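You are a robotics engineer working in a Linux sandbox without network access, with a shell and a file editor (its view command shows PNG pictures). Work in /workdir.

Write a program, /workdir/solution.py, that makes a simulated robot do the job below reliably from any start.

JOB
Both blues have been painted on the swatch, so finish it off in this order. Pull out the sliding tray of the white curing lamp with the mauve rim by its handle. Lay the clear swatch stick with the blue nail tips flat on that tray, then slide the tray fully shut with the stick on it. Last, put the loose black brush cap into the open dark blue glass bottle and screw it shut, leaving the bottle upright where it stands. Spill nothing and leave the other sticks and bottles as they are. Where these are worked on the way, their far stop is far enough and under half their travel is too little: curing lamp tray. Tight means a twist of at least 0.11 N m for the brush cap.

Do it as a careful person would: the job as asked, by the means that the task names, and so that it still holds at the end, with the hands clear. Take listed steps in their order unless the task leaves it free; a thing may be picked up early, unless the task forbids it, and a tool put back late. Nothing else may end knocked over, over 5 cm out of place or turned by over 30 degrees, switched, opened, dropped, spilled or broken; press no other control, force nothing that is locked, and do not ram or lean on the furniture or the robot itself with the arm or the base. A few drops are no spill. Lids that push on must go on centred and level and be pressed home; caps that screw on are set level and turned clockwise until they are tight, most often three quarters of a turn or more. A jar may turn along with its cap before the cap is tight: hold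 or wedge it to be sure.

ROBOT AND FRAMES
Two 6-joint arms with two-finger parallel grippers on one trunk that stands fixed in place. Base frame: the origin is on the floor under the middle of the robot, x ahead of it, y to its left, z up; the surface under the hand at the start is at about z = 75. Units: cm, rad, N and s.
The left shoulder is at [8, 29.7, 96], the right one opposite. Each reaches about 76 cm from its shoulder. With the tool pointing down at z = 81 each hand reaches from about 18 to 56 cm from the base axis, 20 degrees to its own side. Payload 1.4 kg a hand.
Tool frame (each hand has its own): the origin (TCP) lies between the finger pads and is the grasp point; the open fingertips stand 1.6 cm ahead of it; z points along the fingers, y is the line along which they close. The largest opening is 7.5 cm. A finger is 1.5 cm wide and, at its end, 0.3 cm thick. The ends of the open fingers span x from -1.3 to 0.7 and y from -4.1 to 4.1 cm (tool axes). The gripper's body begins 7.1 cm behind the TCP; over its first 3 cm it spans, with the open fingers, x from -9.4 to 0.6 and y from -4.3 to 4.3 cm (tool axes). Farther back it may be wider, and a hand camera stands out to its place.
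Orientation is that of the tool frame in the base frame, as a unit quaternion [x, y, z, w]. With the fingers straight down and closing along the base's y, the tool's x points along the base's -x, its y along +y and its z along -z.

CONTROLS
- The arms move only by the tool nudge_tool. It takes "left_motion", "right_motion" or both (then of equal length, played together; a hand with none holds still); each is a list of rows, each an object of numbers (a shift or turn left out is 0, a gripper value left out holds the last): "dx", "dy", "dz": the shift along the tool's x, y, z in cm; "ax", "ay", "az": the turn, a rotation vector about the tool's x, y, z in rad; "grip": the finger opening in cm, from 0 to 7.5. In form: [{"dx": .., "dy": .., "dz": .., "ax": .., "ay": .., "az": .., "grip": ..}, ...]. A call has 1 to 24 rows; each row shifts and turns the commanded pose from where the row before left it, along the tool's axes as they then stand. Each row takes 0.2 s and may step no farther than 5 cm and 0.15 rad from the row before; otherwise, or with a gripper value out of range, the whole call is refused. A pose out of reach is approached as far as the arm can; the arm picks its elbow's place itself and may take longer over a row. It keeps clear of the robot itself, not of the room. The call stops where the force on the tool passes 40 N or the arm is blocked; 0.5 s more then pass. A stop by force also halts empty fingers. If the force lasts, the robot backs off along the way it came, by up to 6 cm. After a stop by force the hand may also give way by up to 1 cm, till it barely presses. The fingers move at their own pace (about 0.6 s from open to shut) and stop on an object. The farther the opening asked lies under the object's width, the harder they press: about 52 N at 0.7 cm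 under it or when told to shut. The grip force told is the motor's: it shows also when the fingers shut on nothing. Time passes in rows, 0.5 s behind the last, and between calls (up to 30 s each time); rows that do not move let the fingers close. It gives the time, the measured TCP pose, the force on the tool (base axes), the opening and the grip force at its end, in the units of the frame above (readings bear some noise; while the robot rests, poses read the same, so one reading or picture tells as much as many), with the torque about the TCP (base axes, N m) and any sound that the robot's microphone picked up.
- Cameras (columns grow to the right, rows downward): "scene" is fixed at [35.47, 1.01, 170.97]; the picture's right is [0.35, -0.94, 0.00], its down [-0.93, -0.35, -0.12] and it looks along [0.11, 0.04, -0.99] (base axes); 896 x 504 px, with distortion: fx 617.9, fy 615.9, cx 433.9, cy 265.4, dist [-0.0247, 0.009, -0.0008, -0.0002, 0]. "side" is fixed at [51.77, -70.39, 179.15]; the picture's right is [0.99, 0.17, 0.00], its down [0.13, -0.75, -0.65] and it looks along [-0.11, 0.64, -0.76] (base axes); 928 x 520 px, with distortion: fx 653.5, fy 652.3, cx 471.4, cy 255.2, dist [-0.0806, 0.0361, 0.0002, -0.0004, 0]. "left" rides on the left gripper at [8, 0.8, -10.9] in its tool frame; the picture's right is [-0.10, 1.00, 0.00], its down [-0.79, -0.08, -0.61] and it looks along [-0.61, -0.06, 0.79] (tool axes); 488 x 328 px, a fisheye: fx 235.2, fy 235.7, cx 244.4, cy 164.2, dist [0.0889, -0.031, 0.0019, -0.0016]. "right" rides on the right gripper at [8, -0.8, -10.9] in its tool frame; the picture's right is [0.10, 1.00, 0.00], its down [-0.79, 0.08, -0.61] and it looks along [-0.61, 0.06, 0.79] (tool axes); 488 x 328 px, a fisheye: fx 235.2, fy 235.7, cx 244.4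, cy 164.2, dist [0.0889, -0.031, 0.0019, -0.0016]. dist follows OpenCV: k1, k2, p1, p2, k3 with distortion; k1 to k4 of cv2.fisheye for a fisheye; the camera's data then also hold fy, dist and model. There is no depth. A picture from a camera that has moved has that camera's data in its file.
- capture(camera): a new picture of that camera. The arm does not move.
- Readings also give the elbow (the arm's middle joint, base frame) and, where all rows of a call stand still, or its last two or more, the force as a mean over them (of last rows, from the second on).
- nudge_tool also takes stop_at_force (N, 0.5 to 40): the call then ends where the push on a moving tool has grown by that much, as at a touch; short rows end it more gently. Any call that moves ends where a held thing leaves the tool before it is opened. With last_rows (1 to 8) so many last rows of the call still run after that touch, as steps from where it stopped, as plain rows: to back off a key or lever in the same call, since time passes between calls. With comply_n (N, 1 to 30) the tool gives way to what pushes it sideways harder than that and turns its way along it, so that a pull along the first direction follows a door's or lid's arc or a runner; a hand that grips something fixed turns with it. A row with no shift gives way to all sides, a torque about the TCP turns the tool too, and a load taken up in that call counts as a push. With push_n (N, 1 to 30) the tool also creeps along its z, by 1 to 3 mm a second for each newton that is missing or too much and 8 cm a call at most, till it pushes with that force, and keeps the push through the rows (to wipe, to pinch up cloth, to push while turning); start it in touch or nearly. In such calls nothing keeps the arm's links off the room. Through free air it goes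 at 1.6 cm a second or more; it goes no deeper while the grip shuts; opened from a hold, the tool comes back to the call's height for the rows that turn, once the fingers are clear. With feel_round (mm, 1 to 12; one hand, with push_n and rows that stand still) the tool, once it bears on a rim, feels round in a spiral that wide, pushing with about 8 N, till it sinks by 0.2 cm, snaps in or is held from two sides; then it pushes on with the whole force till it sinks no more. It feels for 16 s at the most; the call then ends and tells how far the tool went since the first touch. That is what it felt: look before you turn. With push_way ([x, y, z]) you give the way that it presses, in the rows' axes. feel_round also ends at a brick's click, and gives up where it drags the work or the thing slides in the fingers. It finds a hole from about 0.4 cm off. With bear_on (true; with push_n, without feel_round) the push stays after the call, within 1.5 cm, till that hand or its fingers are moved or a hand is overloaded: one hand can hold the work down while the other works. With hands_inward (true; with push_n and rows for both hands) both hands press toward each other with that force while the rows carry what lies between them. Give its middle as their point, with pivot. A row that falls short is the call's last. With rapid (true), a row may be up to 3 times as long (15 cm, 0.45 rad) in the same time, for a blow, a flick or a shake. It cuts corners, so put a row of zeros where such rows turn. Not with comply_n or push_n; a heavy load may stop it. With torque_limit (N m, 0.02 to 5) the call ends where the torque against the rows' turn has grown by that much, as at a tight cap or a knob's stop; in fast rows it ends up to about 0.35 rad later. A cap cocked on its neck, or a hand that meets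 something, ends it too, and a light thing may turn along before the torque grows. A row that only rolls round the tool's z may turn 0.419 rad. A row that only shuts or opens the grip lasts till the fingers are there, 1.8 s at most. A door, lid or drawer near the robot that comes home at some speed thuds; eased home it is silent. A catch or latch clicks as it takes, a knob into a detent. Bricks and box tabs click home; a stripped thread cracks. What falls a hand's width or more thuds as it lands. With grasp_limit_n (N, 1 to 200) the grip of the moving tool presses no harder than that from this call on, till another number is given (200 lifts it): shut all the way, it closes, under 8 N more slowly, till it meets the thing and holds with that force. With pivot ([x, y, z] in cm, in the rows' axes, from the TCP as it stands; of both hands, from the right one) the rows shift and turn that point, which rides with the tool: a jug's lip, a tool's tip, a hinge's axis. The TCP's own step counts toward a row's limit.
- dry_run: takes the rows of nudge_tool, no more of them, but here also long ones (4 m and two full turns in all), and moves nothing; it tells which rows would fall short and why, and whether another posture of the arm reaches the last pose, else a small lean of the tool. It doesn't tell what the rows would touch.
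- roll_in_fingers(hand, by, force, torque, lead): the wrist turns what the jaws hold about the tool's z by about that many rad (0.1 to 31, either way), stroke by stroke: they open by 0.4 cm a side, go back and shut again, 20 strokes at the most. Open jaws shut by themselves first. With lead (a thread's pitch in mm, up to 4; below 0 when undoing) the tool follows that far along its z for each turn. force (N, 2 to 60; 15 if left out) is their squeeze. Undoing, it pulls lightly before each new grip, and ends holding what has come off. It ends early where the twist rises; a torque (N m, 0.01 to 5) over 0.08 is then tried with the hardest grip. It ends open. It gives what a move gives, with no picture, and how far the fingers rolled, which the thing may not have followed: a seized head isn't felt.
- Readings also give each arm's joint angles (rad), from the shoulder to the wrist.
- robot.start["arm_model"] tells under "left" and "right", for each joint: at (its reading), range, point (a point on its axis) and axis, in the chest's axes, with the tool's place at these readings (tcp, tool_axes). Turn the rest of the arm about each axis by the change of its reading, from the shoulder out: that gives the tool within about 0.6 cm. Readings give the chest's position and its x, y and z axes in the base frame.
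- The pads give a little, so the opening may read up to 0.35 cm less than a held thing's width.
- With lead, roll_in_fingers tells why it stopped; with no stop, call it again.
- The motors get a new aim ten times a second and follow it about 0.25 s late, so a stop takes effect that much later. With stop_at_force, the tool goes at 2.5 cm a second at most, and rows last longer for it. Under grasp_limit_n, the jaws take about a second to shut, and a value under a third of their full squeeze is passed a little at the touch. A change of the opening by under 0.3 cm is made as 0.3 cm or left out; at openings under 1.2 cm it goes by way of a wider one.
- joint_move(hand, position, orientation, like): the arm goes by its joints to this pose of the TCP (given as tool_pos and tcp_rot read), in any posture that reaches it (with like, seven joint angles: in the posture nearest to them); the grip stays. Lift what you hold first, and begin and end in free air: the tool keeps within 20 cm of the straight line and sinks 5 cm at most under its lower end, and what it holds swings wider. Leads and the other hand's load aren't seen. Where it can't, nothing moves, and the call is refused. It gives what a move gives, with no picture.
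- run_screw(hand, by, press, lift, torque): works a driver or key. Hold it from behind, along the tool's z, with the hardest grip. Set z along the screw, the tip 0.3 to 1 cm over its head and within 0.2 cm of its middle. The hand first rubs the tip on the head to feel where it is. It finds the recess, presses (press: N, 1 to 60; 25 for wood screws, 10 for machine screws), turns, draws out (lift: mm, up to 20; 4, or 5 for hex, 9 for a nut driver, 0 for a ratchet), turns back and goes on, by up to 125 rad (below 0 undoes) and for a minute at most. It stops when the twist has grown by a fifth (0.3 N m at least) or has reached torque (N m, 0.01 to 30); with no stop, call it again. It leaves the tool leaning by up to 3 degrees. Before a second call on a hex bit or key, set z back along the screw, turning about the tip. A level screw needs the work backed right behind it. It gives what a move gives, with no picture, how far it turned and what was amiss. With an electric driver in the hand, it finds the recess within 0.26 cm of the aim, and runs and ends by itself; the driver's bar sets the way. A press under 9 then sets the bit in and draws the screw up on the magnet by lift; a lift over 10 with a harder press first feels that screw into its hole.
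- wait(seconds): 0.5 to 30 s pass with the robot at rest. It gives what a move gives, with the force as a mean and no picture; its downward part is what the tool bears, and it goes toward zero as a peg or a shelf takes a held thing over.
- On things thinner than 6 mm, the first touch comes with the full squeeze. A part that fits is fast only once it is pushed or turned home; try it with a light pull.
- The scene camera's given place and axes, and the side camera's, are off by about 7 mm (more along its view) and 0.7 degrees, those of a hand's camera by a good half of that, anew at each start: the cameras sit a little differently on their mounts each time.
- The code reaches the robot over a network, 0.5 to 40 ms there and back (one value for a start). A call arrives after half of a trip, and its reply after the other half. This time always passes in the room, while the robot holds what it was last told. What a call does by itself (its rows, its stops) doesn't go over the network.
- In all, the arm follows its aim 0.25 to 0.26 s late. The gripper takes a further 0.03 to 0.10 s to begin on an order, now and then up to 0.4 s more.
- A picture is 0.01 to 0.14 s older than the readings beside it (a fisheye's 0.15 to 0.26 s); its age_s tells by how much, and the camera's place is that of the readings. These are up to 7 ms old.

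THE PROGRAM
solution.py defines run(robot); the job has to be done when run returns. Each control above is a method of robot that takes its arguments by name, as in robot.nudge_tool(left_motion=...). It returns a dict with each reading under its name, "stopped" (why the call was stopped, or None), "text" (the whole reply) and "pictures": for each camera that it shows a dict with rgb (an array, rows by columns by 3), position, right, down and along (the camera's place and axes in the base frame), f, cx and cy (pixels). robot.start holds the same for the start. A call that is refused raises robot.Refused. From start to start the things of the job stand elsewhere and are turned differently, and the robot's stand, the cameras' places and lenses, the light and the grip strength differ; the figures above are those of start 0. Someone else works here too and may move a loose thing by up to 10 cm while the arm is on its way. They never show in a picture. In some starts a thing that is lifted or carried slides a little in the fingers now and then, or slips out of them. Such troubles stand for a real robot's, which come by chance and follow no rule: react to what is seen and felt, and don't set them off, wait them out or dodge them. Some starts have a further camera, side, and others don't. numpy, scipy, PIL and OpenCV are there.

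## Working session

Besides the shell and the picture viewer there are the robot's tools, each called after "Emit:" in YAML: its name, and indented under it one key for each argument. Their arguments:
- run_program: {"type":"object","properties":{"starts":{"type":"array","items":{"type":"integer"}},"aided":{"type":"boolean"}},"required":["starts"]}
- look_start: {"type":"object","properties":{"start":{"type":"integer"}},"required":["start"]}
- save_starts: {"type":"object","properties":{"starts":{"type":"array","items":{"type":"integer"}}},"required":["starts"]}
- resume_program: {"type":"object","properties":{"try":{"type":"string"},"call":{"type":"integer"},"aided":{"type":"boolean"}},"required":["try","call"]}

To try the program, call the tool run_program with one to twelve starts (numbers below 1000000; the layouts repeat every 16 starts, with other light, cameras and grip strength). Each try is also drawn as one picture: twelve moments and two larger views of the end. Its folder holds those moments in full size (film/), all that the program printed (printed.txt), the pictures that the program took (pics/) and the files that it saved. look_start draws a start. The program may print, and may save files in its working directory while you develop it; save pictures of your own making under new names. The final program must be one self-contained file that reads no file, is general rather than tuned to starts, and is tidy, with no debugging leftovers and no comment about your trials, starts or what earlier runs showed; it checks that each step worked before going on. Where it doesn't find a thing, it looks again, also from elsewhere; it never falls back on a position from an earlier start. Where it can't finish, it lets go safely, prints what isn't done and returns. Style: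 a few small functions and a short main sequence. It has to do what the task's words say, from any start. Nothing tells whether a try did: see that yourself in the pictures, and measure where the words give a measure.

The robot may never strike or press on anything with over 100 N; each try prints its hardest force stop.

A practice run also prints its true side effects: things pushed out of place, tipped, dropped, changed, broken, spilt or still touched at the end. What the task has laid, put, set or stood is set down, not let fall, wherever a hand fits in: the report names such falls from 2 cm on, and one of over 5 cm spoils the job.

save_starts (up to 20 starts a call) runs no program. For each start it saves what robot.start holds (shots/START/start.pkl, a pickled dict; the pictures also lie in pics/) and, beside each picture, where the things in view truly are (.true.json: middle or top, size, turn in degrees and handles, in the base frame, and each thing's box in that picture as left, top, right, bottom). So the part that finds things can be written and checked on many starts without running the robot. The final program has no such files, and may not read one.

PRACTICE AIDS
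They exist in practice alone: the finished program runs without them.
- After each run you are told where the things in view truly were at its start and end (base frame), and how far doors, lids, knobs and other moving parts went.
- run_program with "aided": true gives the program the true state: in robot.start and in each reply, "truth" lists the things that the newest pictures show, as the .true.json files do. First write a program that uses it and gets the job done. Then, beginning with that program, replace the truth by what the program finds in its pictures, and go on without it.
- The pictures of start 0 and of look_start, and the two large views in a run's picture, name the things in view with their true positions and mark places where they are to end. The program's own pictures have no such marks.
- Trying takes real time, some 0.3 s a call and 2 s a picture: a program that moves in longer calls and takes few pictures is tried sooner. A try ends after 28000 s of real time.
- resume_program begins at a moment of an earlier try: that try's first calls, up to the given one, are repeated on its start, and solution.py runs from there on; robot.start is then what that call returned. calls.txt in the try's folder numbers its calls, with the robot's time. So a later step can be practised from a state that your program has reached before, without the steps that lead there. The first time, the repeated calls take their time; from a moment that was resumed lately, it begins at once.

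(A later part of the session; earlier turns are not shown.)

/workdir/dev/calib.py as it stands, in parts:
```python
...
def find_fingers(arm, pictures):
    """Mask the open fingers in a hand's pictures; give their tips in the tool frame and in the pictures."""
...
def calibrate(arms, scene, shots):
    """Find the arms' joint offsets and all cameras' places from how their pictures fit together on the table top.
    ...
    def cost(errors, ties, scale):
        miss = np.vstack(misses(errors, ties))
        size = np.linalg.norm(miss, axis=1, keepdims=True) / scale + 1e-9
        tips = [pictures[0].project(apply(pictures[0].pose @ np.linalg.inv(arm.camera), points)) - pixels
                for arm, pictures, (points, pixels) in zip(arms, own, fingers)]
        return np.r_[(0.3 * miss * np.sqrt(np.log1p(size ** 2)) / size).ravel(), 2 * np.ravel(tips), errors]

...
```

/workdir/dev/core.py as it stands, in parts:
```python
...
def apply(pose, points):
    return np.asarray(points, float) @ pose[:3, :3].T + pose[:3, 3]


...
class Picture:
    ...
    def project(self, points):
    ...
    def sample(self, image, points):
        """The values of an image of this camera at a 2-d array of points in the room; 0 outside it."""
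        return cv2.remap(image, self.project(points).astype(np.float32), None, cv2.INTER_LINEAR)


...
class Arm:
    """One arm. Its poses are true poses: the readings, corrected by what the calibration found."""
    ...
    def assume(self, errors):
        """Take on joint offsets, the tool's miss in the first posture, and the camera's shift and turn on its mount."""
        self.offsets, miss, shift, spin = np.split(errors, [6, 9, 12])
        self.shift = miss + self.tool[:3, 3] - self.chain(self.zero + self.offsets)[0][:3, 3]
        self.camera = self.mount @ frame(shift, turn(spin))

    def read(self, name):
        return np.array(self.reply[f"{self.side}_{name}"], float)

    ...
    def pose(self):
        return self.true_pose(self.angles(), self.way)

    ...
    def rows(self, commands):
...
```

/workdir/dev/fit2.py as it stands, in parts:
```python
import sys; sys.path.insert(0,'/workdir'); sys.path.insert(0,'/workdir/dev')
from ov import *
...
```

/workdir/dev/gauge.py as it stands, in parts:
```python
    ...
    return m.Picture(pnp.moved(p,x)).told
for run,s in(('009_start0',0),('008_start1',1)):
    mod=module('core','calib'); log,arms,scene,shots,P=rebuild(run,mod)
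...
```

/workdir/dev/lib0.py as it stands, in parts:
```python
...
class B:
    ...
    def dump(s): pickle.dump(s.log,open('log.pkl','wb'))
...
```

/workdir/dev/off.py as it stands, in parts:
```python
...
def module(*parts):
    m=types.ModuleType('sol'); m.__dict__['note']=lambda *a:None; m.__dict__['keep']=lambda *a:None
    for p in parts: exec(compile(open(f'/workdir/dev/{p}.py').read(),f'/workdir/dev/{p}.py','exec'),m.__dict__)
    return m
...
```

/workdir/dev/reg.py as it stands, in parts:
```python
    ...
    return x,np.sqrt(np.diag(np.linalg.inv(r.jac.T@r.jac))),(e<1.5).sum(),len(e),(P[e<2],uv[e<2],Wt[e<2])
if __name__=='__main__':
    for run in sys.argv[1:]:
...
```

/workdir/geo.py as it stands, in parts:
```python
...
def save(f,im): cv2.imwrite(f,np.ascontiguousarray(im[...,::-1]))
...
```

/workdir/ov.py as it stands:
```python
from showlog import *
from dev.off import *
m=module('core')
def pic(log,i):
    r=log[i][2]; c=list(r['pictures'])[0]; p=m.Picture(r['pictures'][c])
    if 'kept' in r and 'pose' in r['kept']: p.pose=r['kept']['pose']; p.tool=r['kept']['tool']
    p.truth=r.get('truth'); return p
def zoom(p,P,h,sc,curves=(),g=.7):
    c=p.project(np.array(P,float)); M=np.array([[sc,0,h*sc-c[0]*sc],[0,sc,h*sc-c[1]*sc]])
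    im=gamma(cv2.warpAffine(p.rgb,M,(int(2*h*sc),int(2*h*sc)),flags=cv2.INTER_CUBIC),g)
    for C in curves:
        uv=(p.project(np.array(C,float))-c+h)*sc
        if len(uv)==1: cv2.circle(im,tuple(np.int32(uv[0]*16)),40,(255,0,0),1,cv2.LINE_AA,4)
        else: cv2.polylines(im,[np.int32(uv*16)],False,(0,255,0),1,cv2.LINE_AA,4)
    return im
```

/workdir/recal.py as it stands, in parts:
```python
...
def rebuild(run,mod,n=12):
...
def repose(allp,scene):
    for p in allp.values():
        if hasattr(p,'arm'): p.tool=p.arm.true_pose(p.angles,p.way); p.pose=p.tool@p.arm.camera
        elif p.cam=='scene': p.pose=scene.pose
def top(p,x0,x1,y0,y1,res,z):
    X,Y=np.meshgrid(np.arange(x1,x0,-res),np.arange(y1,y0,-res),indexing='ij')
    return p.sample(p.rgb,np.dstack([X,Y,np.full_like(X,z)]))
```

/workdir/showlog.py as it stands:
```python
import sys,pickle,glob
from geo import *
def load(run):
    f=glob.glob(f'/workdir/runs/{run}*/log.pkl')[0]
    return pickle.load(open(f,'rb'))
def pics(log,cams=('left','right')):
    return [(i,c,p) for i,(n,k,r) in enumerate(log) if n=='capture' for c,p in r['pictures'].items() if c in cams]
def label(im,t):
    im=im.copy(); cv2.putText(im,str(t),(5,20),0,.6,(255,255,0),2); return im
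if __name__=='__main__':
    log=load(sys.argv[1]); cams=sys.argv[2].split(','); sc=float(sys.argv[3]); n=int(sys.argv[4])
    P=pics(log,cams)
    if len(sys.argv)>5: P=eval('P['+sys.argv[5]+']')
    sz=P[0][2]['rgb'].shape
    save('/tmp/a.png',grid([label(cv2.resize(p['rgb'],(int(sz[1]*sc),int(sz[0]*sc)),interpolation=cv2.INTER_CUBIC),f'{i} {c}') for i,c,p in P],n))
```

Emit:
run_program:
  starts: [2,3,8,11,21,28]
  aided: true

```text
start 2: the program ran to its end; ended at 88 s after 41 calls; force stops 0; side effects: none; picture: runs/010_start2/film.png
truly, at the start (base frame, cm): curing lamp tray middle [70.7, 9.5, 76.2], slid to 0.0 (shut 0.0, open 12.5); blue swatch stick middle [32.1, 6.1, 75.2], turned -165.0 degrees; blue polish bottle middle [43.3, -6.2, 77.6], turned 44.0 degrees; brush cap middle [41.7, -15.2, 75.9], turned -90.0 degrees; yellow swatch stick middle [59.5, -7.4, 75.3], turned 179.0 degrees; practice tip stick middle [51.3, 35.3, 75.2], turned -90.0 degrees; brush cap middle [57.8, -27.4, 76.0], turned -47.0 degrees; practice tip stick middle [54.4, 35.2, 75.2], turned -92.0 degrees; green swatch stick middle [58.1, -31.3, 75.3], turned -177.0 degrees; practice tip stick middle [57.5, 34.0, 75.2], turned -89.0 degrees; ninety-nine second button middle [67.5, 5.9, 84.3], slid to -0.0 (shut 0.0, open 0.2); sixty second button middle [67.5, 9.5, 84.3], slid to -0.0 (shut 0.0, open 0.2); blue gel bottle middle [65.4, -28.9, 77.7], turned -4.0 degrees; spray bottle middle [61.6, 72.0, 100.5], turned -160.0 degrees; flowered work mat middle [65.8, -28.0, 75.1], turned -90.0 degrees; thirty second button middle [67.5, 13.1, 84.3], slid to -0.0 (shut 0.0, open 0.2)
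truly, at the end (base frame, cm): curing lamp tray middle [70.7, 9.5, 76.2], slid to 0.0 (shut 0.0, open 12.5); blue swatch stick middle [32.1, 6.1, 75.2], turned -165.0 degrees; curing lamp bed top [72.0, 9.5, 76.2], turned -90.0 degrees; blue polish bottle middle [43.3, -6.2, 77.6], turned 44.0 degrees; practice tip stick middle [51.3, 35.3, 75.2], turned -90.0 degrees; practice tip stick middle [54.4, 35.2, 75.2], turned -92.0 degrees; brush cap middle [41.7, -15.2, 75.9], turned -90.0 degrees; pink swatch stick middle [57.8, -42.2, 75.3], turned -179.0 degrees; purple swatch stick middle [57.6, -48.5, 75.3], turned -178.0 degrees; orange swatch stick middle [58.2, -45.3, 75.3], turned 178.0 degrees; brush cap middle [57.8, -27.4, 76.0], turned -47.0 degrees; practice tip stick middle [57.5, 34.0, 75.2], turned -89.0 degrees; green swatch stick middle [58.1, -31.3, 75.3], turned -177.0 degrees; lint-free wipe middle [55.6, -56.6, 75.0], its own corners [[52.2, -53.7, 75.0], [52.8, -59.9, 75.0], [59.0, -59.5, 75.0], [58.4, -53.3, 75.0]], 100% lying open; lint-free wipe middle [53.9, -64.1, 75.0], its own corners [[51.1, -60.6, 75.0], [50.5, -66.8, 75.1], [56.7, -67.6, 75.0], [57.3, -61.4, 75.1]], 100% lying open; dryer fan middle [67.6, 32.5, 83.2], turned to -0.0 degrees (shut 0.0, open 360.0)
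truly, parts that move: curing lamp tray slides from 0 (shut) to 125 (open) mm: 0 at the start, 0 to 0 on the way, 0 at the end; ninety-nine second button slides from 0 (shut) to 2 (open) mm: -0 at the start, -0 to -0 on the way, -0 at the end; sixty second button slides from 0 (shut) to 2 (open) mm: -0 at the start, -0 to -0 on the way, -0 at the end; thirty second button slides from 0 (shut) to 2 (open) mm: -0 at the start, -0 to -0 on the way, -0 at the end; dryer fan turns from 0 (shut) to 360 (open) degrees: -0 at the start, -0 to -0 on the way, -0 at the end; dryer switch turns from -12 (shut) to 12 (open) degrees: -12 at the start, -12 to -12 on the way, -12 at the end

start 3: the program ran to its end; ended at 89 s after 42 calls; force stops 0; side effects: none; picture: runs/010_start3/film.png
truly, at the start (base frame, cm): curing lamp tray middle [70.7, 14.5, 76.2], slid to 0.0 (shut 0.0, open 12.5); blue swatch stick middle [35.1, 25.3, 75.2], turned -42.0 degrees; curing lamp bed top [72.0, 14.5, 76.2], turned -90.0 degrees; blue polish bottle middle [39.4, -16.6, 77.6], turned -28.0 degrees; brush cap middle [41.7, -10.2, 75.9], turned -90.0 degrees; practice tip stick middle [51.3, 40.3, 75.2], turned -90.0 degrees; thirty second button middle [67.5, 18.1, 84.3], slid to -0.0 (shut 0.0, open 0.2); brush cap middle [57.8, -22.4, 76.0], turned -47.0 degrees; sixty second button middle [67.5, 14.5, 84.3], slid to -0.0 (shut 0.0, open 0.2); ninety-nine second button middle [67.5, 10.9, 84.3], slid to -0.0 (shut 0.0, open 0.2); practice tip stick middle [54.4, 40.2, 75.2], turned -92.0 degrees; yellow swatch stick middle [59.5, -2.4, 75.3], turned 179.0 degrees; practice tip stick middle [57.5, 39.0, 75.2], turned -89.0 degrees; green swatch stick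 middle [58.1, -26.3, 75.3], turned -177.0 degrees; dryer fan middle [67.6, 37.5, 83.2], turned to -0.0 degrees (shut 0.0, open 360.0); blue gel bottle middle [65.4, -23.9, 77.7], turned -4.0 degrees
truly, at the end (base frame, cm): curing lamp tray middle [70.7, 14.5, 76.2], slid to 0.0 (shut 0.0, open 12.5); blue swatch stick middle [35.1, 25.3, 75.2], turned -42.0 degrees; blue polish bottle middle [39.4, -16.6, 77.6], turned -28.0 degrees; practice tip stick middle [51.3, 40.3, 75.2], turned -90.0 degrees; practice tip stick middle [54.4, 40.2, 75.2], turned -92.0 degrees; purple swatch stick middle [57.6, -43.5, 75.3], turned -178.0 degrees; practice tip stick middle [57.5, 39.0, 75.2], turned -89.0 degrees; lint-free wipe middle [55.6, -51.6, 75.0], its own corners [[52.2, -48.7, 75.0], [52.8, -54.8, 75.0], [59.0, -54.5, 75.0], [58.4, -48.3, 75.0]], 100% lying open; pink swatch stick middle [57.8, -37.2, 75.3], turned -179.0 degrees; orange swatch stick middle [58.2, -40.3, 75.3], turned 178.0 degrees; lint-free wipe middle [53.9, -59.1, 75.0], its own corners [[51.1, -55.6, 75.0], [50.5, -61.8, 75.1], [56.7, -62.6, 75.0], [57.3, -56.4, 75.1]], 100% lying open; brush cap middle [57.8, -22.4, 76.0], turned -47.0 degrees; brush cap middle [41.7, -10.2, 75.9], turned -90.0 degrees; green swatch stick middle [58.1, -26.3, 75.3], turned -177.0 degrees; dryer fan middle [67.6, 37.5, 83.2], turned to -0.0 degrees (shut 0.0, open 360.0); cleanser dispenser lid middle [68.2, -52.5, 85.0], turned to 0.0 degrees (shut 0.0, open 125.0)
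truly, parts that move: curing lamp tray slides from 0 (shut) to 125 (open) mm: 0 at the start, 0 to 0 on the way, 0 at the end; thirty second button slides from 0 (shut) to 2 (open) mm: -0 at the start, -0 to -0 on the way, -0 at the end; sixty second button slides from 0 (shut) to 2 (open) mm: -0 at the start, -0 to -0 on the way, -0 at the end; ninety-nine second button slides from 0 (shut) to 2 (open) mm: -0 at the start, -0 to -0 on the way, -0 at the end; dryer fan turns from 0 (shut) to 360 (open) degrees: -0 at the start, -0 to -0 on the way, -0 at the end; dryer switch turns from -12 (shut) to 12 (open) degrees: -12 at the start, -12 to -12 on the way, -12 at the end; cleanser dispenser lid turns from 0 (shut) to 125 (open) degrees: 0 at the start, 0 to 0 on the way, 0 at the end

start 8: the program ran to its end; ended at 88 s after 42 calls; force stops 0; side effects: none; picture: runs/010_start8/film.png
truly, at the start (base frame, cm): curing lamp tray middle [65.7, 9.5, 76.2], slid to 0.0 (shut 0.0, open 12.5); blue swatch stick middle [25.8, 4.0, 75.2], turned -41.0 degrees; curing lamp bed top [67.0, 9.5, 76.2], turned -90.0 degrees; blue polish bottle middle [32.8, -10.2, 77.6], turned -151.0 degrees; brush cap middle [36.7, -15.2, 75.9], turned -90.0 degrees; yellow swatch stick middle [54.5, -7.4, 75.3], turned 179.0 degrees; brush cap middle [52.8, -27.4, 76.0], turned -47.0 degrees; green swatch stick middle [53.1, -31.3, 75.3], turned -177.0 degrees; ninety-nine second button middle [62.5, 5.9, 84.3], slid to -0.0 (shut 0.0, open 0.2); practice tip stick middle [46.3, 35.3, 75.2], turned -90.0 degrees; thirty second button middle [62.5, 13.1, 84.3], slid to -0.0 (shut 0.0, open 0.2); sixty second button middle [62.5, 9.5, 84.3], slid to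 -0.0 (shut 0.0, open 0.2); blue gel bottle middle [60.4, -28.9, 77.7], turned -4.0 degrees; practice tip stick middle [49.4, 35.2, 75.2], turned -92.0 degrees; flowered work mat middle [60.8, -28.0, 75.1], turned -90.0 degrees; practice tip stick middle [52.5, 34.0, 75.2], turned -89.0 degrees
truly, at the end (base frame, cm): curing lamp tray middle [65.7, 9.5, 76.2], slid to 0.0 (shut 0.0, open 12.5); blue swatch stick middle [25.8, 4.0, 75.2], turned -41.0 degrees; blue polish bottle middle [32.8, -10.2, 77.6], turned -151.0 degrees; practice tip stick middle [46.3, 35.3, 75.2], turned -90.0 degrees; practice tip stick middle [49.4, 35.2, 75.2], turned -92.0 degrees; pink swatch stick middle [52.8, -42.2, 75.3], turned -179.0 degrees; orange swatch stick middle [53.2, -45.3, 75.3], turned 178.0 degrees; purple swatch stick middle [52.6, -48.5, 75.3], turned -178.0 degrees; brush cap middle [52.8, -27.4, 76.0], turned -47.0 degrees; brush cap middle [36.7, -15.2, 75.9], turned -90.0 degrees; green swatch stick middle [53.1, -31.3, 75.3], turned -177.0 degrees; practice tip stick middle [52.5, 34.0, 75.2], turned -89.0 degrees; lint-free wipe middle [50.6, -56.6, 75.0], its own corners [[47.2, -53.7, 75.0], [47.8, -59.9, 75.0], [54.0, -59.5, 75.0], [53.4, -53.3, 75.0]], 100% lying open; dryer fan middle [62.6, 32.5, 83.2], turned to -0.0 degrees (shut 0.0, open 360.0); lint-free wipe middle [48.9, -64.1, 75.0], its own corners [[46.1, -60.6, 75.0], [45.5, -66.8, 75.1], [51.7, -67.6, 75.0], [52.3, -61.4, 75.1]], 100% lying open; brush cap middle [63.1, -34.6, 79.3], turned -117.0 degrees
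truly, parts that move: curing lamp tray slides from 0 (shut) to 125 (open) mm: 0 at the start, 0 to 0 on the way, 0 at the end; ninety-nine second button slides from 0 (shut) to 2 (open) mm: -0 at the start, -0 to -0 on the way, -0 at the end; thirty second button slides from 0 (shut) to 2 (open) mm: -0 at the start, -0 to -0 on the way, -0 at the end; sixty second button slides from 0 (shut) to 2 (open) mm: -0 at the start, -0 to -0 on the way, -0 at the end; dryer fan turns from 0 (shut) to 360 (open) degrees: -0 at the start, -0 to -0 on the way, -0 at the end; dryer switch turns from -12 (shut) to 12 (open) degrees: -12 at the start, -12 to -12 on the way, -12 at the end

start 11: the program ran to its end; ended at 84 s after 42 calls; force stops 0; side effects: none; picture: runs/010_start11/film.png
truly, at the start (base frame, cm): curing lamp tray middle [65.7, 4.5, 76.2], slid to 0.0 (shut 0.0, open 12.5); blue swatch stick middle [38.9, 11.0, 75.2], turned 16.0 degrees; blue polish bottle middle [30.9, -24.7, 77.6], turned -100.0 degrees; brush cap middle [36.7, -20.2, 75.9], turned -90.0 degrees; practice tip stick middle [46.3, 30.3, 75.2], turned -90.0 degrees; practice tip stick middle [49.4, 30.2, 75.2], turned -92.0 degrees; brush cap middle [52.8, -32.4, 76.0], turned -47.0 degrees; practice tip stick middle [52.5, 29.0, 75.2], turned -89.0 degrees; green swatch stick middle [53.1, -36.3, 75.3], turned -177.0 degrees; yellow swatch stick middle [54.5, -12.4, 75.3], turned 179.0 degrees; spray bottle middle [56.6, 67.0, 100.5], turned -160.0 degrees; blue gel bottle middle [60.4, -33.9, 77.7], turned -4.0 degrees; dryer fan middle [62.6, 27.5, 83.2], turned to -0.0 degrees (shut 0.0, open 360.0); flowered work mat middle [60.8, -33.0, 75.1], turned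 -90.0 degrees; pink swatch stick middle [52.8, -47.2, 75.3], turned -179.0 degrees; brush cap middle [63.1, -39.6, 79.3], turned -117.0 degrees
truly, at the end (base frame, cm): curing lamp tray middle [65.7, 4.5, 76.2], slid to 0.0 (shut 0.0, open 12.5); blue swatch stick middle [38.9, 11.0, 75.2], turned 16.0 degrees; curing lamp bed top [67.0, 4.5, 76.2], turned -90.0 degrees; blue polish bottle middle [30.9, -24.7, 77.6], turned -100.0 degrees; practice tip stick middle [46.3, 30.3, 75.2], turned -90.0 degrees; brush cap middle [36.7, -20.2, 75.9], turned -90.0 degrees; brush cap middle [52.8, -32.4, 76.0], turned -47.0 degrees; pink swatch stick middle [52.8, -47.2, 75.3], turned -179.0 degrees; practice tip stick middle [49.4, 30.2, 75.2], turned -92.0 degrees; green swatch stick middle [53.1, -36.3, 75.3], turned -177.0 degrees; orange swatch stick middle [53.1, -50.3, 75.3], turned 178.0 degrees; purple swatch stick middle [52.5, -53.5, 75.3], turned -178.0 degrees; practice tip stick middle [52.5, 29.0, 75.2], turned -89.0 degrees; spray bottle middle [56.6, 67.0, 100.5], turned -160.0 degrees; lint-free wipe middle [50.6, -61.6, 75.0], its own corners [[47.2, -58.7, 75.0], [47.8, -64.9, 75.0], [54.0, -64.5, 75.0], [53.4, -58.3, 75.0]], 100% lying open; brush cap middle [63.1, -39.6, 79.3], turned -117.0 degrees
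truly, parts that move: curing lamp tray slides from 0 (shut) to 125 (open) mm: 0 at the start, 0 to 0 on the way, 0 at the end; dryer fan turns from 0 (shut) to 360 (open) degrees: -0 at the start, -0 to -0 on the way, -0 at the end; ninety-nine second button slides from 0 (shut) to 2 (open) mm: -0 at the start, -0 to -0 on the way, -0 at the end; sixty second button slides from 0 (shut) to 2 (open) mm: -0 at the start, -0 to -0 on the way, -0 at the end; thirty second button slides from 0 (shut) to 2 (open) mm: -0 at the start, -0 to -0 on the way, -0 at the end; dryer switch turns from -12 (shut) to 12 (open) degrees: -12 at the start, -12 to -12 on the way, -12 at the end

start 21: the program ran to its end; ended at 81 s after 40 calls; force stops 0; side effects: none; picture: runs/010_start21/film.png
truly, at the start (base frame, cm): curing lamp tray middle [70.7, 4.5, 76.2], slid to 0.0 (shut 0.0, open 12.5); blue swatch stick middle [28.2, 13.2, 75.2], turned 93.0 degrees; blue polish bottle middle [31.5, -14.3, 77.6], turned -42.0 degrees; brush cap middle [41.7, -20.2, 75.9], turned -90.0 degrees; yellow swatch stick middle [59.5, -12.4, 75.3], turned 179.0 degrees; practice tip stick middle [51.3, 30.3, 75.2], turned -90.0 degrees; brush cap middle [57.8, -32.4, 76.0], turned -47.0 degrees; practice tip stick middle [54.4, 30.2, 75.2], turned -92.0 degrees; spray bottle middle [61.6, 67.0, 100.5], turned -160.0 degrees; green swatch stick middle [58.1, -36.3, 75.3], turned -177.0 degrees; ninety-nine second button middle [67.5, 0.9, 84.3], slid to -0.0 (shut 0.0, open 0.2); practice tip stick middle [57.5, 29.0, 75.2], turned -89.0 degrees; sixty second button middle [67.5, 4.5, 84.3], slid to -0.0 (shut 0.0, open 0.2); thirty second button middle [67.5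, 8.1, 84.3], slid to -0.0 (shut 0.0, open 0.2); blue gel bottle middle [65.4, -33.9, 77.7], turned -4.0 degrees
truly, at the end (base frame, cm): curing lamp tray middle [70.7, 4.5, 76.2], slid to 0.0 (shut 0.0, open 12.5); blue swatch stick middle [28.2, 13.2, 75.2], turned 93.0 degrees; curing lamp bed top [72.0, 4.5, 76.2], turned -90.0 degrees; blue polish bottle middle [31.5, -14.3, 77.6], turned -42.0 degrees; brush cap middle [41.7, -20.2, 75.9], turned -90.0 degrees; practice tip stick middle [51.3, 30.3, 75.2], turned -90.0 degrees; brush cap middle [57.8, -32.4, 76.0], turned -47.0 degrees; practice tip stick middle [54.4, 30.2, 75.2], turned -92.0 degrees; pink swatch stick middle [57.8, -47.2, 75.3], turned -179.0 degrees; green swatch stick middle [58.1, -36.3, 75.3], turned -177.0 degrees; orange swatch stick middle [58.1, -50.3, 75.3], turned 178.0 degrees; purple swatch stick middle [57.5, -53.5, 75.3], turned -178.0 degrees; practice tip stick middle [57.5, 29.0, 75.2], turned -89.0 degrees; spray bottle middle [61.6, 67.0, 100.5], turned -160.0 degrees; lint-free wipe middle [55.6, -61.6, 75.0], its own corners [[52.2, -58.7, 75.0], [52.8, -64.9, 75.0], [59.0, -64.5, 75.0], [58.4, -58.3, 75.0]], 100% lying open; brush cap middle [68.1, -39.6, 79.3], turned -117.0 degrees
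truly, parts that move: curing lamp tray slides from 0 (shut) to 125 (open) mm: 0 at the start, 0 to 0 on the way, 0 at the end; ninety-nine second button slides from 0 (shut) to 2 (open) mm: -0 at the start, -0 to -0 on the way, -0 at the end; sixty second button slides from 0 (shut) to 2 (open) mm: -0 at the start, -0 to -0 on the way, -0 at the end; thirty second button slides from 0 (shut) to 2 (open) mm: -0 at the start, -0 to -0 on the way, -0 at the end; dryer fan turns from 0 (shut) to 360 (open) degrees: -0 at the start, -0 to -0 on the way, -0 at the end; dryer switch turns from -12 (shut) to 12 (open) degrees: -12 at the start, -12 to -12 on the way, -12 at the end

start 28: the program ran to its end; ended at 87 s after 40 calls; force stops 0; side effects: none; picture: runs/010_start28/film.png
truly, at the start (base frame, cm): curing lamp tray middle [70.7, 9.5, 76.2], slid to 0.0 (shut 0.0, open 12.5); blue swatch stick middle [46.4, 11.6, 75.2], turned 104.0 degrees; curing lamp bed top [72.0, 9.5, 76.2], turned -90.0 degrees; blue polish bottle middle [35.9, -4.1, 77.6], turned -83.0 degrees; brush cap middle [41.7, -15.2, 75.9], turned -90.0 degrees; yellow swatch stick middle [59.5, -7.4, 75.3], turned 179.0 degrees; brush cap middle [57.8, -27.4, 76.0], turned -47.0 degrees; practice tip stick middle [51.3, 35.3, 75.2], turned -90.0 degrees; green swatch stick middle [58.1, -31.3, 75.3], turned -177.0 degrees; practice tip stick middle [54.4, 35.2, 75.2], turned -92.0 degrees; practice tip stick middle [57.5, 34.0, 75.2], turned -89.0 degrees; thirty second button middle [67.5, 13.1, 84.3], slid to -0.0 (shut 0.0, open 0.2); sixty second button middle [67.5, 9.5, 84.3], slid to -0.0 (shut 0.0, open 0.2); blue gel bottle middle [65.4, -28.9, 77.7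], turned -4.0 degrees; ninety-nine second button middle [67.5, 5.9, 84.3], slid to -0.0 (shut 0.0, open 0.2); flowered work mat middle [65.8, -28.0, 75.1], turned -90.0 degrees
truly, at the end (base frame, cm): curing lamp tray middle [70.7, 9.5, 76.2], slid to 0.0 (shut 0.0, open 12.5); blue swatch stick middle [46.4, 11.6, 75.2], turned 104.0 degrees; curing lamp bed top [72.0, 9.5, 76.2], turned -90.0 degrees; blue polish bottle middle [35.9, -4.1, 77.6], turned -83.0 degrees; practice tip stick middle [51.3, 35.3, 75.2], turned -90.0 degrees; practice tip stick middle [54.4, 35.2, 75.2], turned -92.0 degrees; brush cap middle [41.7, -15.2, 75.9], turned -90.0 degrees; pink swatch stick middle [57.8, -42.2, 75.3], turned -179.0 degrees; purple swatch stick middle [57.6, -48.5, 75.3], turned -178.0 degrees; orange swatch stick middle [58.2, -45.3, 75.3], turned 178.0 degrees; brush cap middle [57.8, -27.4, 76.0], turned -47.0 degrees; practice tip stick middle [57.5, 34.0, 75.2], turned -89.0 degrees; green swatch stick middle [58.1, -31.3, 75.3], turned -177.0 degrees; lint-free wipe middle [55.6, -56.6, 75.0], its own corners [[52.2, -53.7, 75.0], [52.8, -59.9, 75.0], [59.0, -59.5, 75.0], [58.4, -53.3, 75.0]], 100% lying open; lint-free wipe middle [53.9, -64.1, 75.0], its own corners [[51.1, -60.6, 75.0], [50.5, -66.8, 75.1], [56.7, -67.6, 75.0], [57.3, -61.4, 75.1]], 100% lying open; dryer fan middle [67.6, 32.5, 83.2], turned to -0.0 degrees (shut 0.0, open 360.0)
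truly, parts that move: curing lamp tray slides from 0 (shut) to 125 (open) mm: 0 at the start, 0 to 0 on the way, 0 at the end; thirty second button slides from 0 (shut) to 2 (open) mm: -0 at the start, -0 to -0 on the way, -0 at the end; sixty second button slides from 0 (shut) to 2 (open) mm: -0 at the start, -0 to -0 on the way, -0 at the end; ninety-nine second button slides from 0 (shut) to 2 (open) mm: -0 at the start, -0 to -0 on the way, -0 at the end; dryer fan turns from 0 (shut) to 360 (open) degrees: -0 at the start, -0 to -0 on the way, -0 at the end; dryer switch turns from -12 (shut) to 12 (open) degrees: -12 at the start, -12 to -12 on the way, -12 at the end
```

```bash
cd /workdir
cat > dev/cache.py <<'E'
import sys; sys.path.insert(0,'/workdir')
from recal import *
import os
def cached(run,mod,force=False):
    log,arms,scene,shots,P=rebuild(run,mod); f=f'/tmp/cal_{run}.pkl'
    if force or not os.path.exists(f):
        keep=[]; mod.note=lambda *a:keep.append(a); ok=mod.calibrate(arms,scene,shots); e=np.concatenate(keep[-1][1:]); mod.note=lambda *a:None
        print(run,ok,(e**2).sum(),'\n',e[:15],'\n',e[15:30],e[30:])
        pickle.dump((e,scene.pose,[shots[0].clear,shots[6].clear]),open(f,'wb'))
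    e,scene.pose,clear=pickle.load(open(f,'rb'))
    for k,a in enumerate(arms): a.assume(e[15*k:15*k+15]*a.SPREAD); a.clear=clear[k]
    repose(P,scene)
    for p in P.values():
        if hasattr(p,'arm'): p.clear=p.arm.clear
    return log,arms,scene,shots,P
RUNS=['010_start2','010_start3','010_start8','010_start11','010_start21','010_start28','008_start1','009_start0']
def true(log):
    T={}
    for n,k,r in log[:42]:
        for t in r.get('truth',[]):
            if t['name']=='brush cap' and t['centre'][0]>50: continue
            T.setdefault(t['name'],t)
    return T
if __name__=='__main__':
    mod=module('core','calib')
    for r in RUNS[int(sys.argv[1])::2]: cached(r,mod,True)
E
(python3 dev/cache.py 0 > /tmp/c0.txt & python3 dev/cache.py 1 > /tmp/c1.txt; wait); cat /tmp/c0.txt /tmp/c1.txt
python3 - <<'E'
from dev.cache import *
mod=module('core','calib'); rows=[]
for run in RUNS[:7]:
    log,arms,scene,shots,P=cached(run,mod); T=true(log); L=[p for p in P.values() if p.i>shots[-1].i]; ims=[]
    C=[(T['curing lamp tray']['handles'][0],76.5),(T['blue swatch stick']['centre'],75.3),(T['brush cap']['centre'],75.9),(T['blue polish bottle']['centre'],77.7)]
    for c,z in C:
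        best=max(L+shots,key=lambda p:p.sample(p.clear,np.array([[c]]))[0,0]*(p.pose[2,3]-75)/np.linalg.norm(p.pose[:3,3]-c)**2)
        for p in(scene,best):
            im=top(p,c[0]-6.5,c[0]+6.5,c[1]-6.5,c[1]+6.5,.07,z); im[93,::4]=im[::4,93]=(255,0,0); ims.append(label(im,p.i))
    rows.append(np.hstack(ims))
save('/tmp/a.png',np.vstack(rows))
E
```

```text
010_start2 1.0 43.51863827516159 
 [ 0.97  0.75 -2.52 -0.13 -0.56 -0.71  0.4  -1.28 -1.34  0.41  0.15 -1.45 -2.32 -0.81  0.02] 
 [ 1.58 -1.89  2.17  0.39  0.53 -0.01 -0.78  1.58  0.3   0.25  0.96  0.73  1.04  0.63 -0.48] [-1.06 -0.14 -1.5   0.46  0.41 -1.26]
010_start8 1.0 27.48154095811693 
 [ 0.79 -1.15 -0.28  1.15  0.09  1.04 -0.39 -1.06  1.3  -0.62  1.03  0.62  0.11  0.34 -0.57] 
 [ 0.6  -0.39  1.59 -0.73 -0.28 -0.35 -0.04  1.36  0.47 -0.2   0.45 -1.88  0.41 -0.01 -1.27] [-1.18 -0.06 -0.07  1.49  1.66  0.02]
010_start21 1.0 70.69606650218041 
 [-0.18  1.78 -1.07  0.35 -0.41  0.42  0.47 -0.98  1.63 -1.05 -0.98 -3.37 -3.92 -0.08  0.56] 
 [-0.63 -0.21  2.09  0.01  0.3  -0.54 -0.72  0.91  3.01  0.76  0.96 -2.04  1.63  0.11  1.05] [-0.53  0.04 -0.89  1.35  1.49  1.65]
008_start1 1.0 40.375463336329396 
 [ 0.82  2.1  -1.23  0.05 -0.15  0.04  0.48 -0.1   3.09  0.79 -0.02 -1.32 -2.03 -1.13 -0.02] 
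 [ 0.91  0.48  1.09 -0.67 -0.36  1.01 -0.76  0.22  2.54  0.08  0.03 -1.53  0.75  0.02 -0.81] [-0.28  0.46 -0.9  -0.13 -0.57  0.53]
010_start3 1.0 18.542168067311447 
 [-0.19  0.7  -0.19 -0.1  -0.2  -0.49 -0.14 -0.81 -0.34 -0.34 -0.7  -1.64 -1.84 -0.86 -0.11] 
 [-0.54 -0.82  0.32  1.09 -0.11 -0.07 -0.16  1.17  1.08  0.4   0.82 -0.93  0.27  0.01  0.89] [-1.    0.15 -0.01  0.54  0.88  0.02]
010_start11 1.0 24.579791282621997 
 [-0.9   1.93 -0.46 -1.36 -0.58 -1.06  0.95  0.33  0.39 -0.32 -0.39 -0.22 -0.17 -0.65  0.21] 
 [ 0.66 -0.25  1.2   0.02  0.52 -1.09 -1.14 -0.62  1.77  0.63 -0.24  0.12  0.28  1.38  0.75] [ 0.03  0.83  0.36  1.    0.75 -0.97]
010_start28 1.0 43.51863827516159 
 [ 0.97  0.75 -2.52 -0.13 -0.56 -0.71  0.4  -1.28 -1.34  0.41  0.15 -1.45 -2.32 -0.81  0.02] 
 [ 1.58 -1.89  2.17  0.39  0.53 -0.01 -0.78  1.58  0.3   0.25  0.96  0.73  1.04  0.63 -0.48] [-1.06 -0.14 -1.5   0.46  0.41 -1.26]
009_start0 1.0 36.40078559355209 
 [ 1.26  0.44 -0.07  0.25  0.67 -0.62  0.21 -1.45 -0.05 -0.64  0.4   0.64  0.84 -1.65 -0.26] 
 [ 1.42 -0.23 -2.01  1.26  0.23 -1.76 -0.67  1.51  1.71 -0.04  0.19 -1.87  0.21  0.98  1.42] [ 0.49 -0.97 -0.12 -0.72 -1.25  0.9 ]
```

View /tmp/a.png

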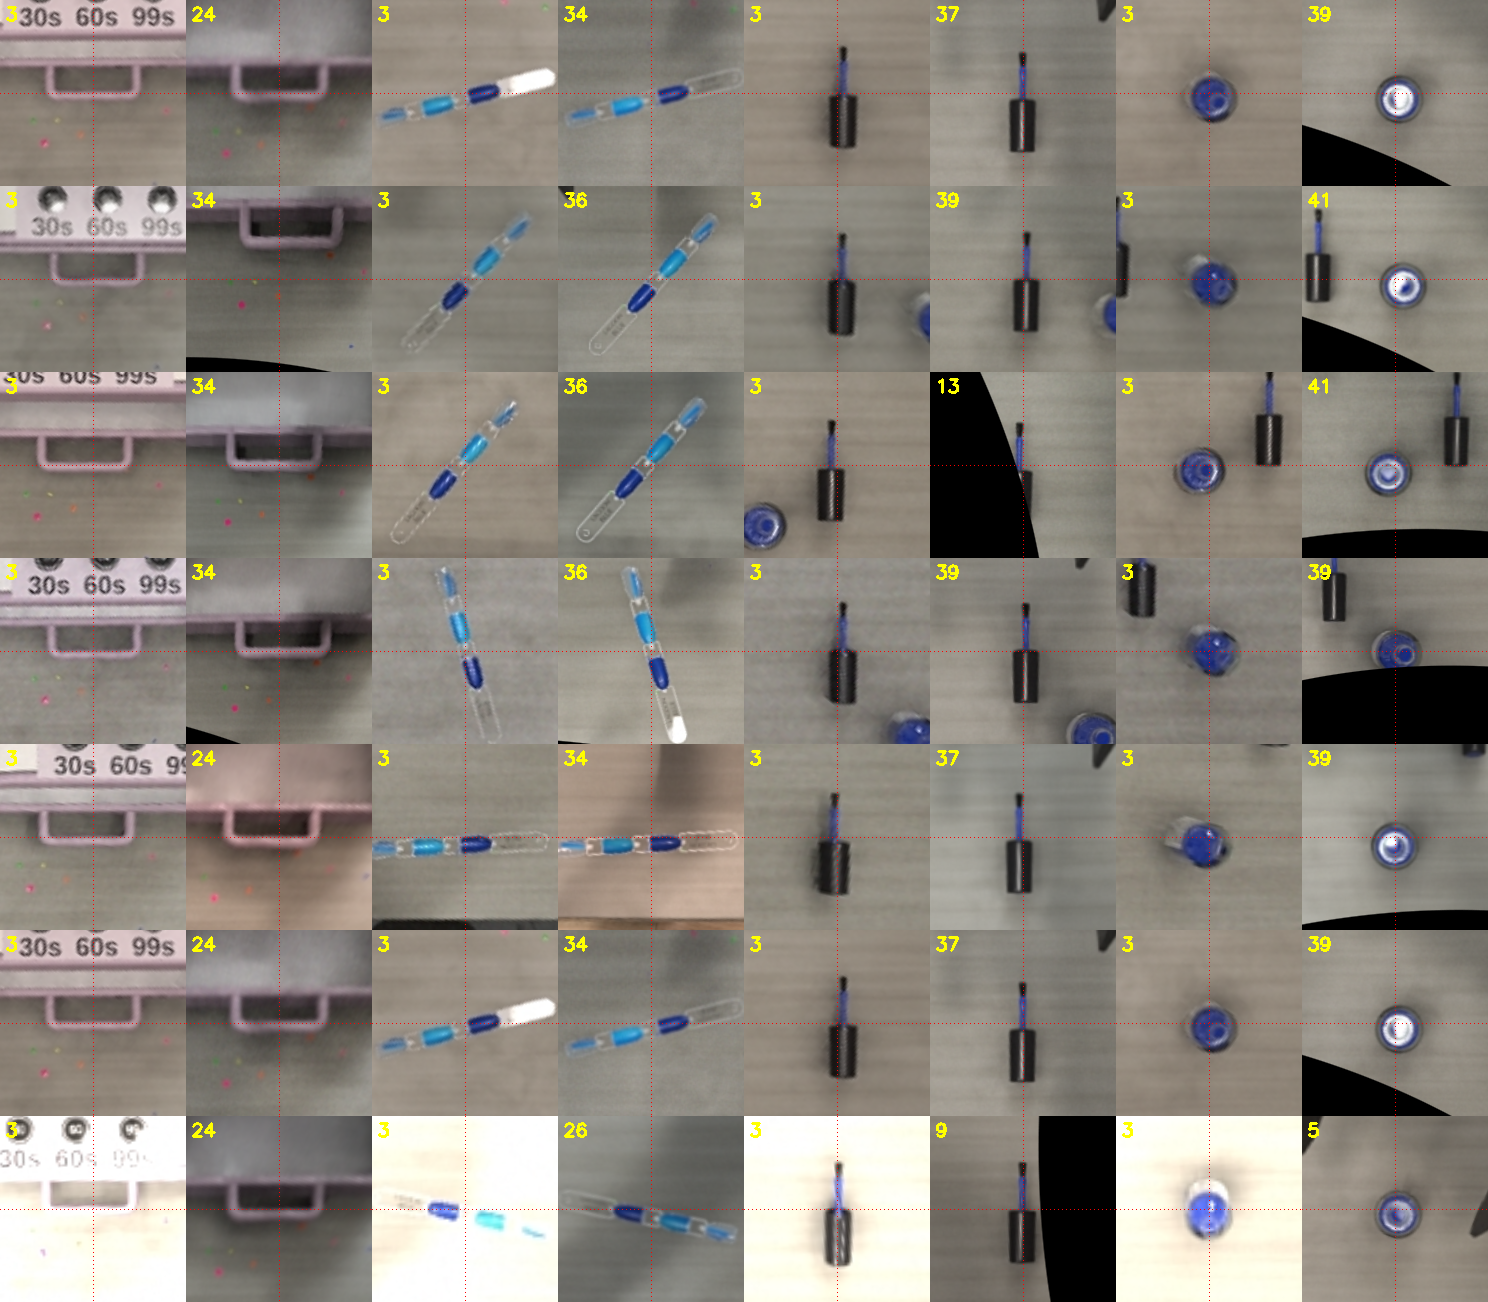

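```bash
cd /workdir && sed -i "s#runs/{run}\*/log.pkl#runs/{run}/log.pkl#" showlog.py && python3 - <<'E'
from dev.cache import *
mod=module('core','calib'); log,arms,scene,shots,P=cached('010_start3',mod)
for i in range(30,38):
    n,k,r=log[i]
    if n=='capture': p=P[i]; print(i,'cap',r['pictures']['left']['age_s'],r['taken'],(p.told@np.linalg.inv(p.arm.mount))[:3,3],np.degrees(p.angles))
    else: print(i,len(k.get('left_motion',[])),r['time'],r['left_tool_pos'],r['left_force'],r['stopped'],np.degrees(r['left_joint angles']))
save('/tmp/a.png',np.hstack([P[34].rgb,P[36].rgb,P[24].rgb]))
E
cat runs/010_start3/notes.txt
cat > dev/tips.py <<'E'
import sys; sys.path.insert(0,'/workdir')
from dev.cache import *
src=open('/workdir/dev/calib.py').read().replace('2 * np.ravel(tips)','0.15 * np.ravel(tips)')
for run in RUNS[int(sys.argv[1])::2]:
    mod=module('core'); exec(src,mod.__dict__); mod.Arm.SPREAD[11]=.7
    log,arms,scene,shots,P=rebuild(run,mod); keep=[]; mod.note=lambda *a:keep.append(a)
    own=[[p for p in shots if p.arm is a] for a in arms]; F=[mod.find_fingers(a,p) for a,p in zip(arms,own)]
    mod.calibrate(arms,scene,shots); e=np.concatenate(keep[-1][1:])
    for k,(a,o,(q,px)) in enumerate(zip(arms,own,F)):
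        d=px-o[0].project(mod.apply(o[0].pose@np.linalg.inv(a.camera),q)); print(run,a.side,'mid du,dv',d.mean(0),'sep',round(d[1,0]-d[0,0],2),'tilt',round(d[1,1]-d[0,1],2),e[15*k+6:15*k+15])
E
(python3 dev/tips.py 0 > /tmp/c0.txt & python3 dev/tips.py 1 > /tmp/c1.txt; wait); cat /tmp/c0.txt /tmp/c1.txt
```

```text
30 11 65.8 [33.87, 15.02, 90.24] [-4.4, 3.2, -1.1] None [ 34.89  32.72   0.    84.4   76.2   96.31 -24.52]
31 cap 0.187  [33.87 15.03 90.2 ] [ 34.89  32.64  84.58  76.03  96.39 -24.52]
32 15 69.3 [28.14, 41.95, 100.13] [3.4, 1.4, 1.2] None [-24.29   4.13   0.    95.51  80.21  90.01 -24.29]
33 17 73.3 [60.23, 13.13, 89.66] [6.2, -1.4, 1.0] None [18.22 63.31  0.   28.42 62.91 97.4  16.27]
34 cap 0.197  [60.19 13.14 89.54] [18.2  63.37 28.4  62.87 97.37 16.33]
35 19 77.8 [36.2, 24.61, 87.34] [2.1, -1.4, -0.3] None [  8.88  20.91   0.   104.39  54.37  90.01   8.82]
36 cap 0.199  [36.19 24.59 87.34] [  8.89  20.92 104.43  54.31  89.99   8.86]
37 9 80.1 [28.15, 42.09, 100.1] [1.8, -0.8, -1.4] None [-24.41   4.13   0.    95.63  79.98  90.01 -24.29]
34 left [61.8, 14.5, 76.5] 19 0 25
36 left [35.1, 25.3, 75.2] 23 0 0
39 right [41.7, -10.2, 75.9] 23 -30 -10
41 right [39.4, -16.6, 77.6] 22 -30 -10
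010_start2 right mid du,dv [-2.11  1.69] sep 5.96 tilt 0.68 [-0.39 -1.36  0.6  -0.55  0.51 -0.7  -1.43  0.91  0.74]
010_start2 left mid du,dv [ 0.44 -0.84] sep 3.94 tilt -0.95 [ 0.02  1.57  1.2   0.1   0.53 -1.44 -0.63  1.74  1.31]
010_start8 right mid du,dv [0.57 0.34] sep 3.33 tilt 1.27 [-0.44 -1.05  1.19 -0.52  1.09  0.26  0.13  0.05  0.13]
010_start8 left mid du,dv [ 0.3 -0.1] sep 3.53 tilt 0.91 [ 0.01  1.28  0.47 -0.08  0.42 -1.18  0.27 -0.6  -0.34]
010_start21 right mid du,dv [-0.53  3.  ] sep 7.35 tilt 0.71 [ 0.17 -0.86 -0.25 -1.32 -0.38 -2.66 -3.79  0.64  0.77]
010_start21 left mid du,dv [-3.72 -1.31] sep 3.34 tilt 0.07 [-0.27  0.6   1.69 -0.2   0.64 -1.7   0.44  1.94  1.7 ]
008_start1 right mid du,dv [-1.74  1.85] sep 4.29 tilt 0.58 [ 0.35  0.02  2.22  0.37  0.31 -1.   -2.   -0.09 -0.1 ]
008_start1 left mid du,dv [ 0.59 -1.42] sep 1.95 tilt 0.15 [-0.65 -0.01  2.58  0.26 -0.26 -1.01  0.18 -0.51 -0.59]
010_start3 right mid du,dv [-0.3   2.16] sep 5.01 tilt 0.23 [-0.22 -0.84 -1.16 -0.48 -0.3  -1.09 -1.4  -0.34 -0.27]
010_start3 left mid du,dv [-1.05 -2.33] sep 2.19 tilt -0.98 [-0.05  1.1   1.5   0.17  0.38 -0.66 -0.49  0.49  0.46]
010_start11 right mid du,dv [-1.47  1.49] sep 3.44 tilt 0.56 [ 0.88  0.37 -0.04 -0.63 -0.12 -0.23  0.06 -0.03  0.04]
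010_start11 left mid du,dv [-0.75 -0.06] sep 2.02 tilt 0.52 [-1.04 -0.72  1.78  0.52 -0.24  0.01  0.21  1.43  1.08]
010_start28 right mid du,dv [-1.41  2.9 ] sep 10.28 tilt 0.97 [ 0.26 -0.86 -3.15 -0.08  0.75 -1.47 -2.19  0.62  0.35]
010_start28 left mid du,dv [ 0.28 -1.69] sep 2.73 tilt 0.49 [-0.62  1.01  0.28  0.38  0.66  0.23  0.53  0.06  0.04]
009_start0 right mid du,dv [-1.27 -0.87] sep 3.17 tilt 0.54 [ 0.16 -1.44  0.28 -0.9   0.29  0.32  0.67 -0.93 -0.7 ]
009_start0 left mid du,dv [-1.18 -2.4 ] sep 1.54 tilt -0.08 [-0.6   1.62  2.1  -0.23 -0.24 -1.16 -0.45  1.2   1.31]
```

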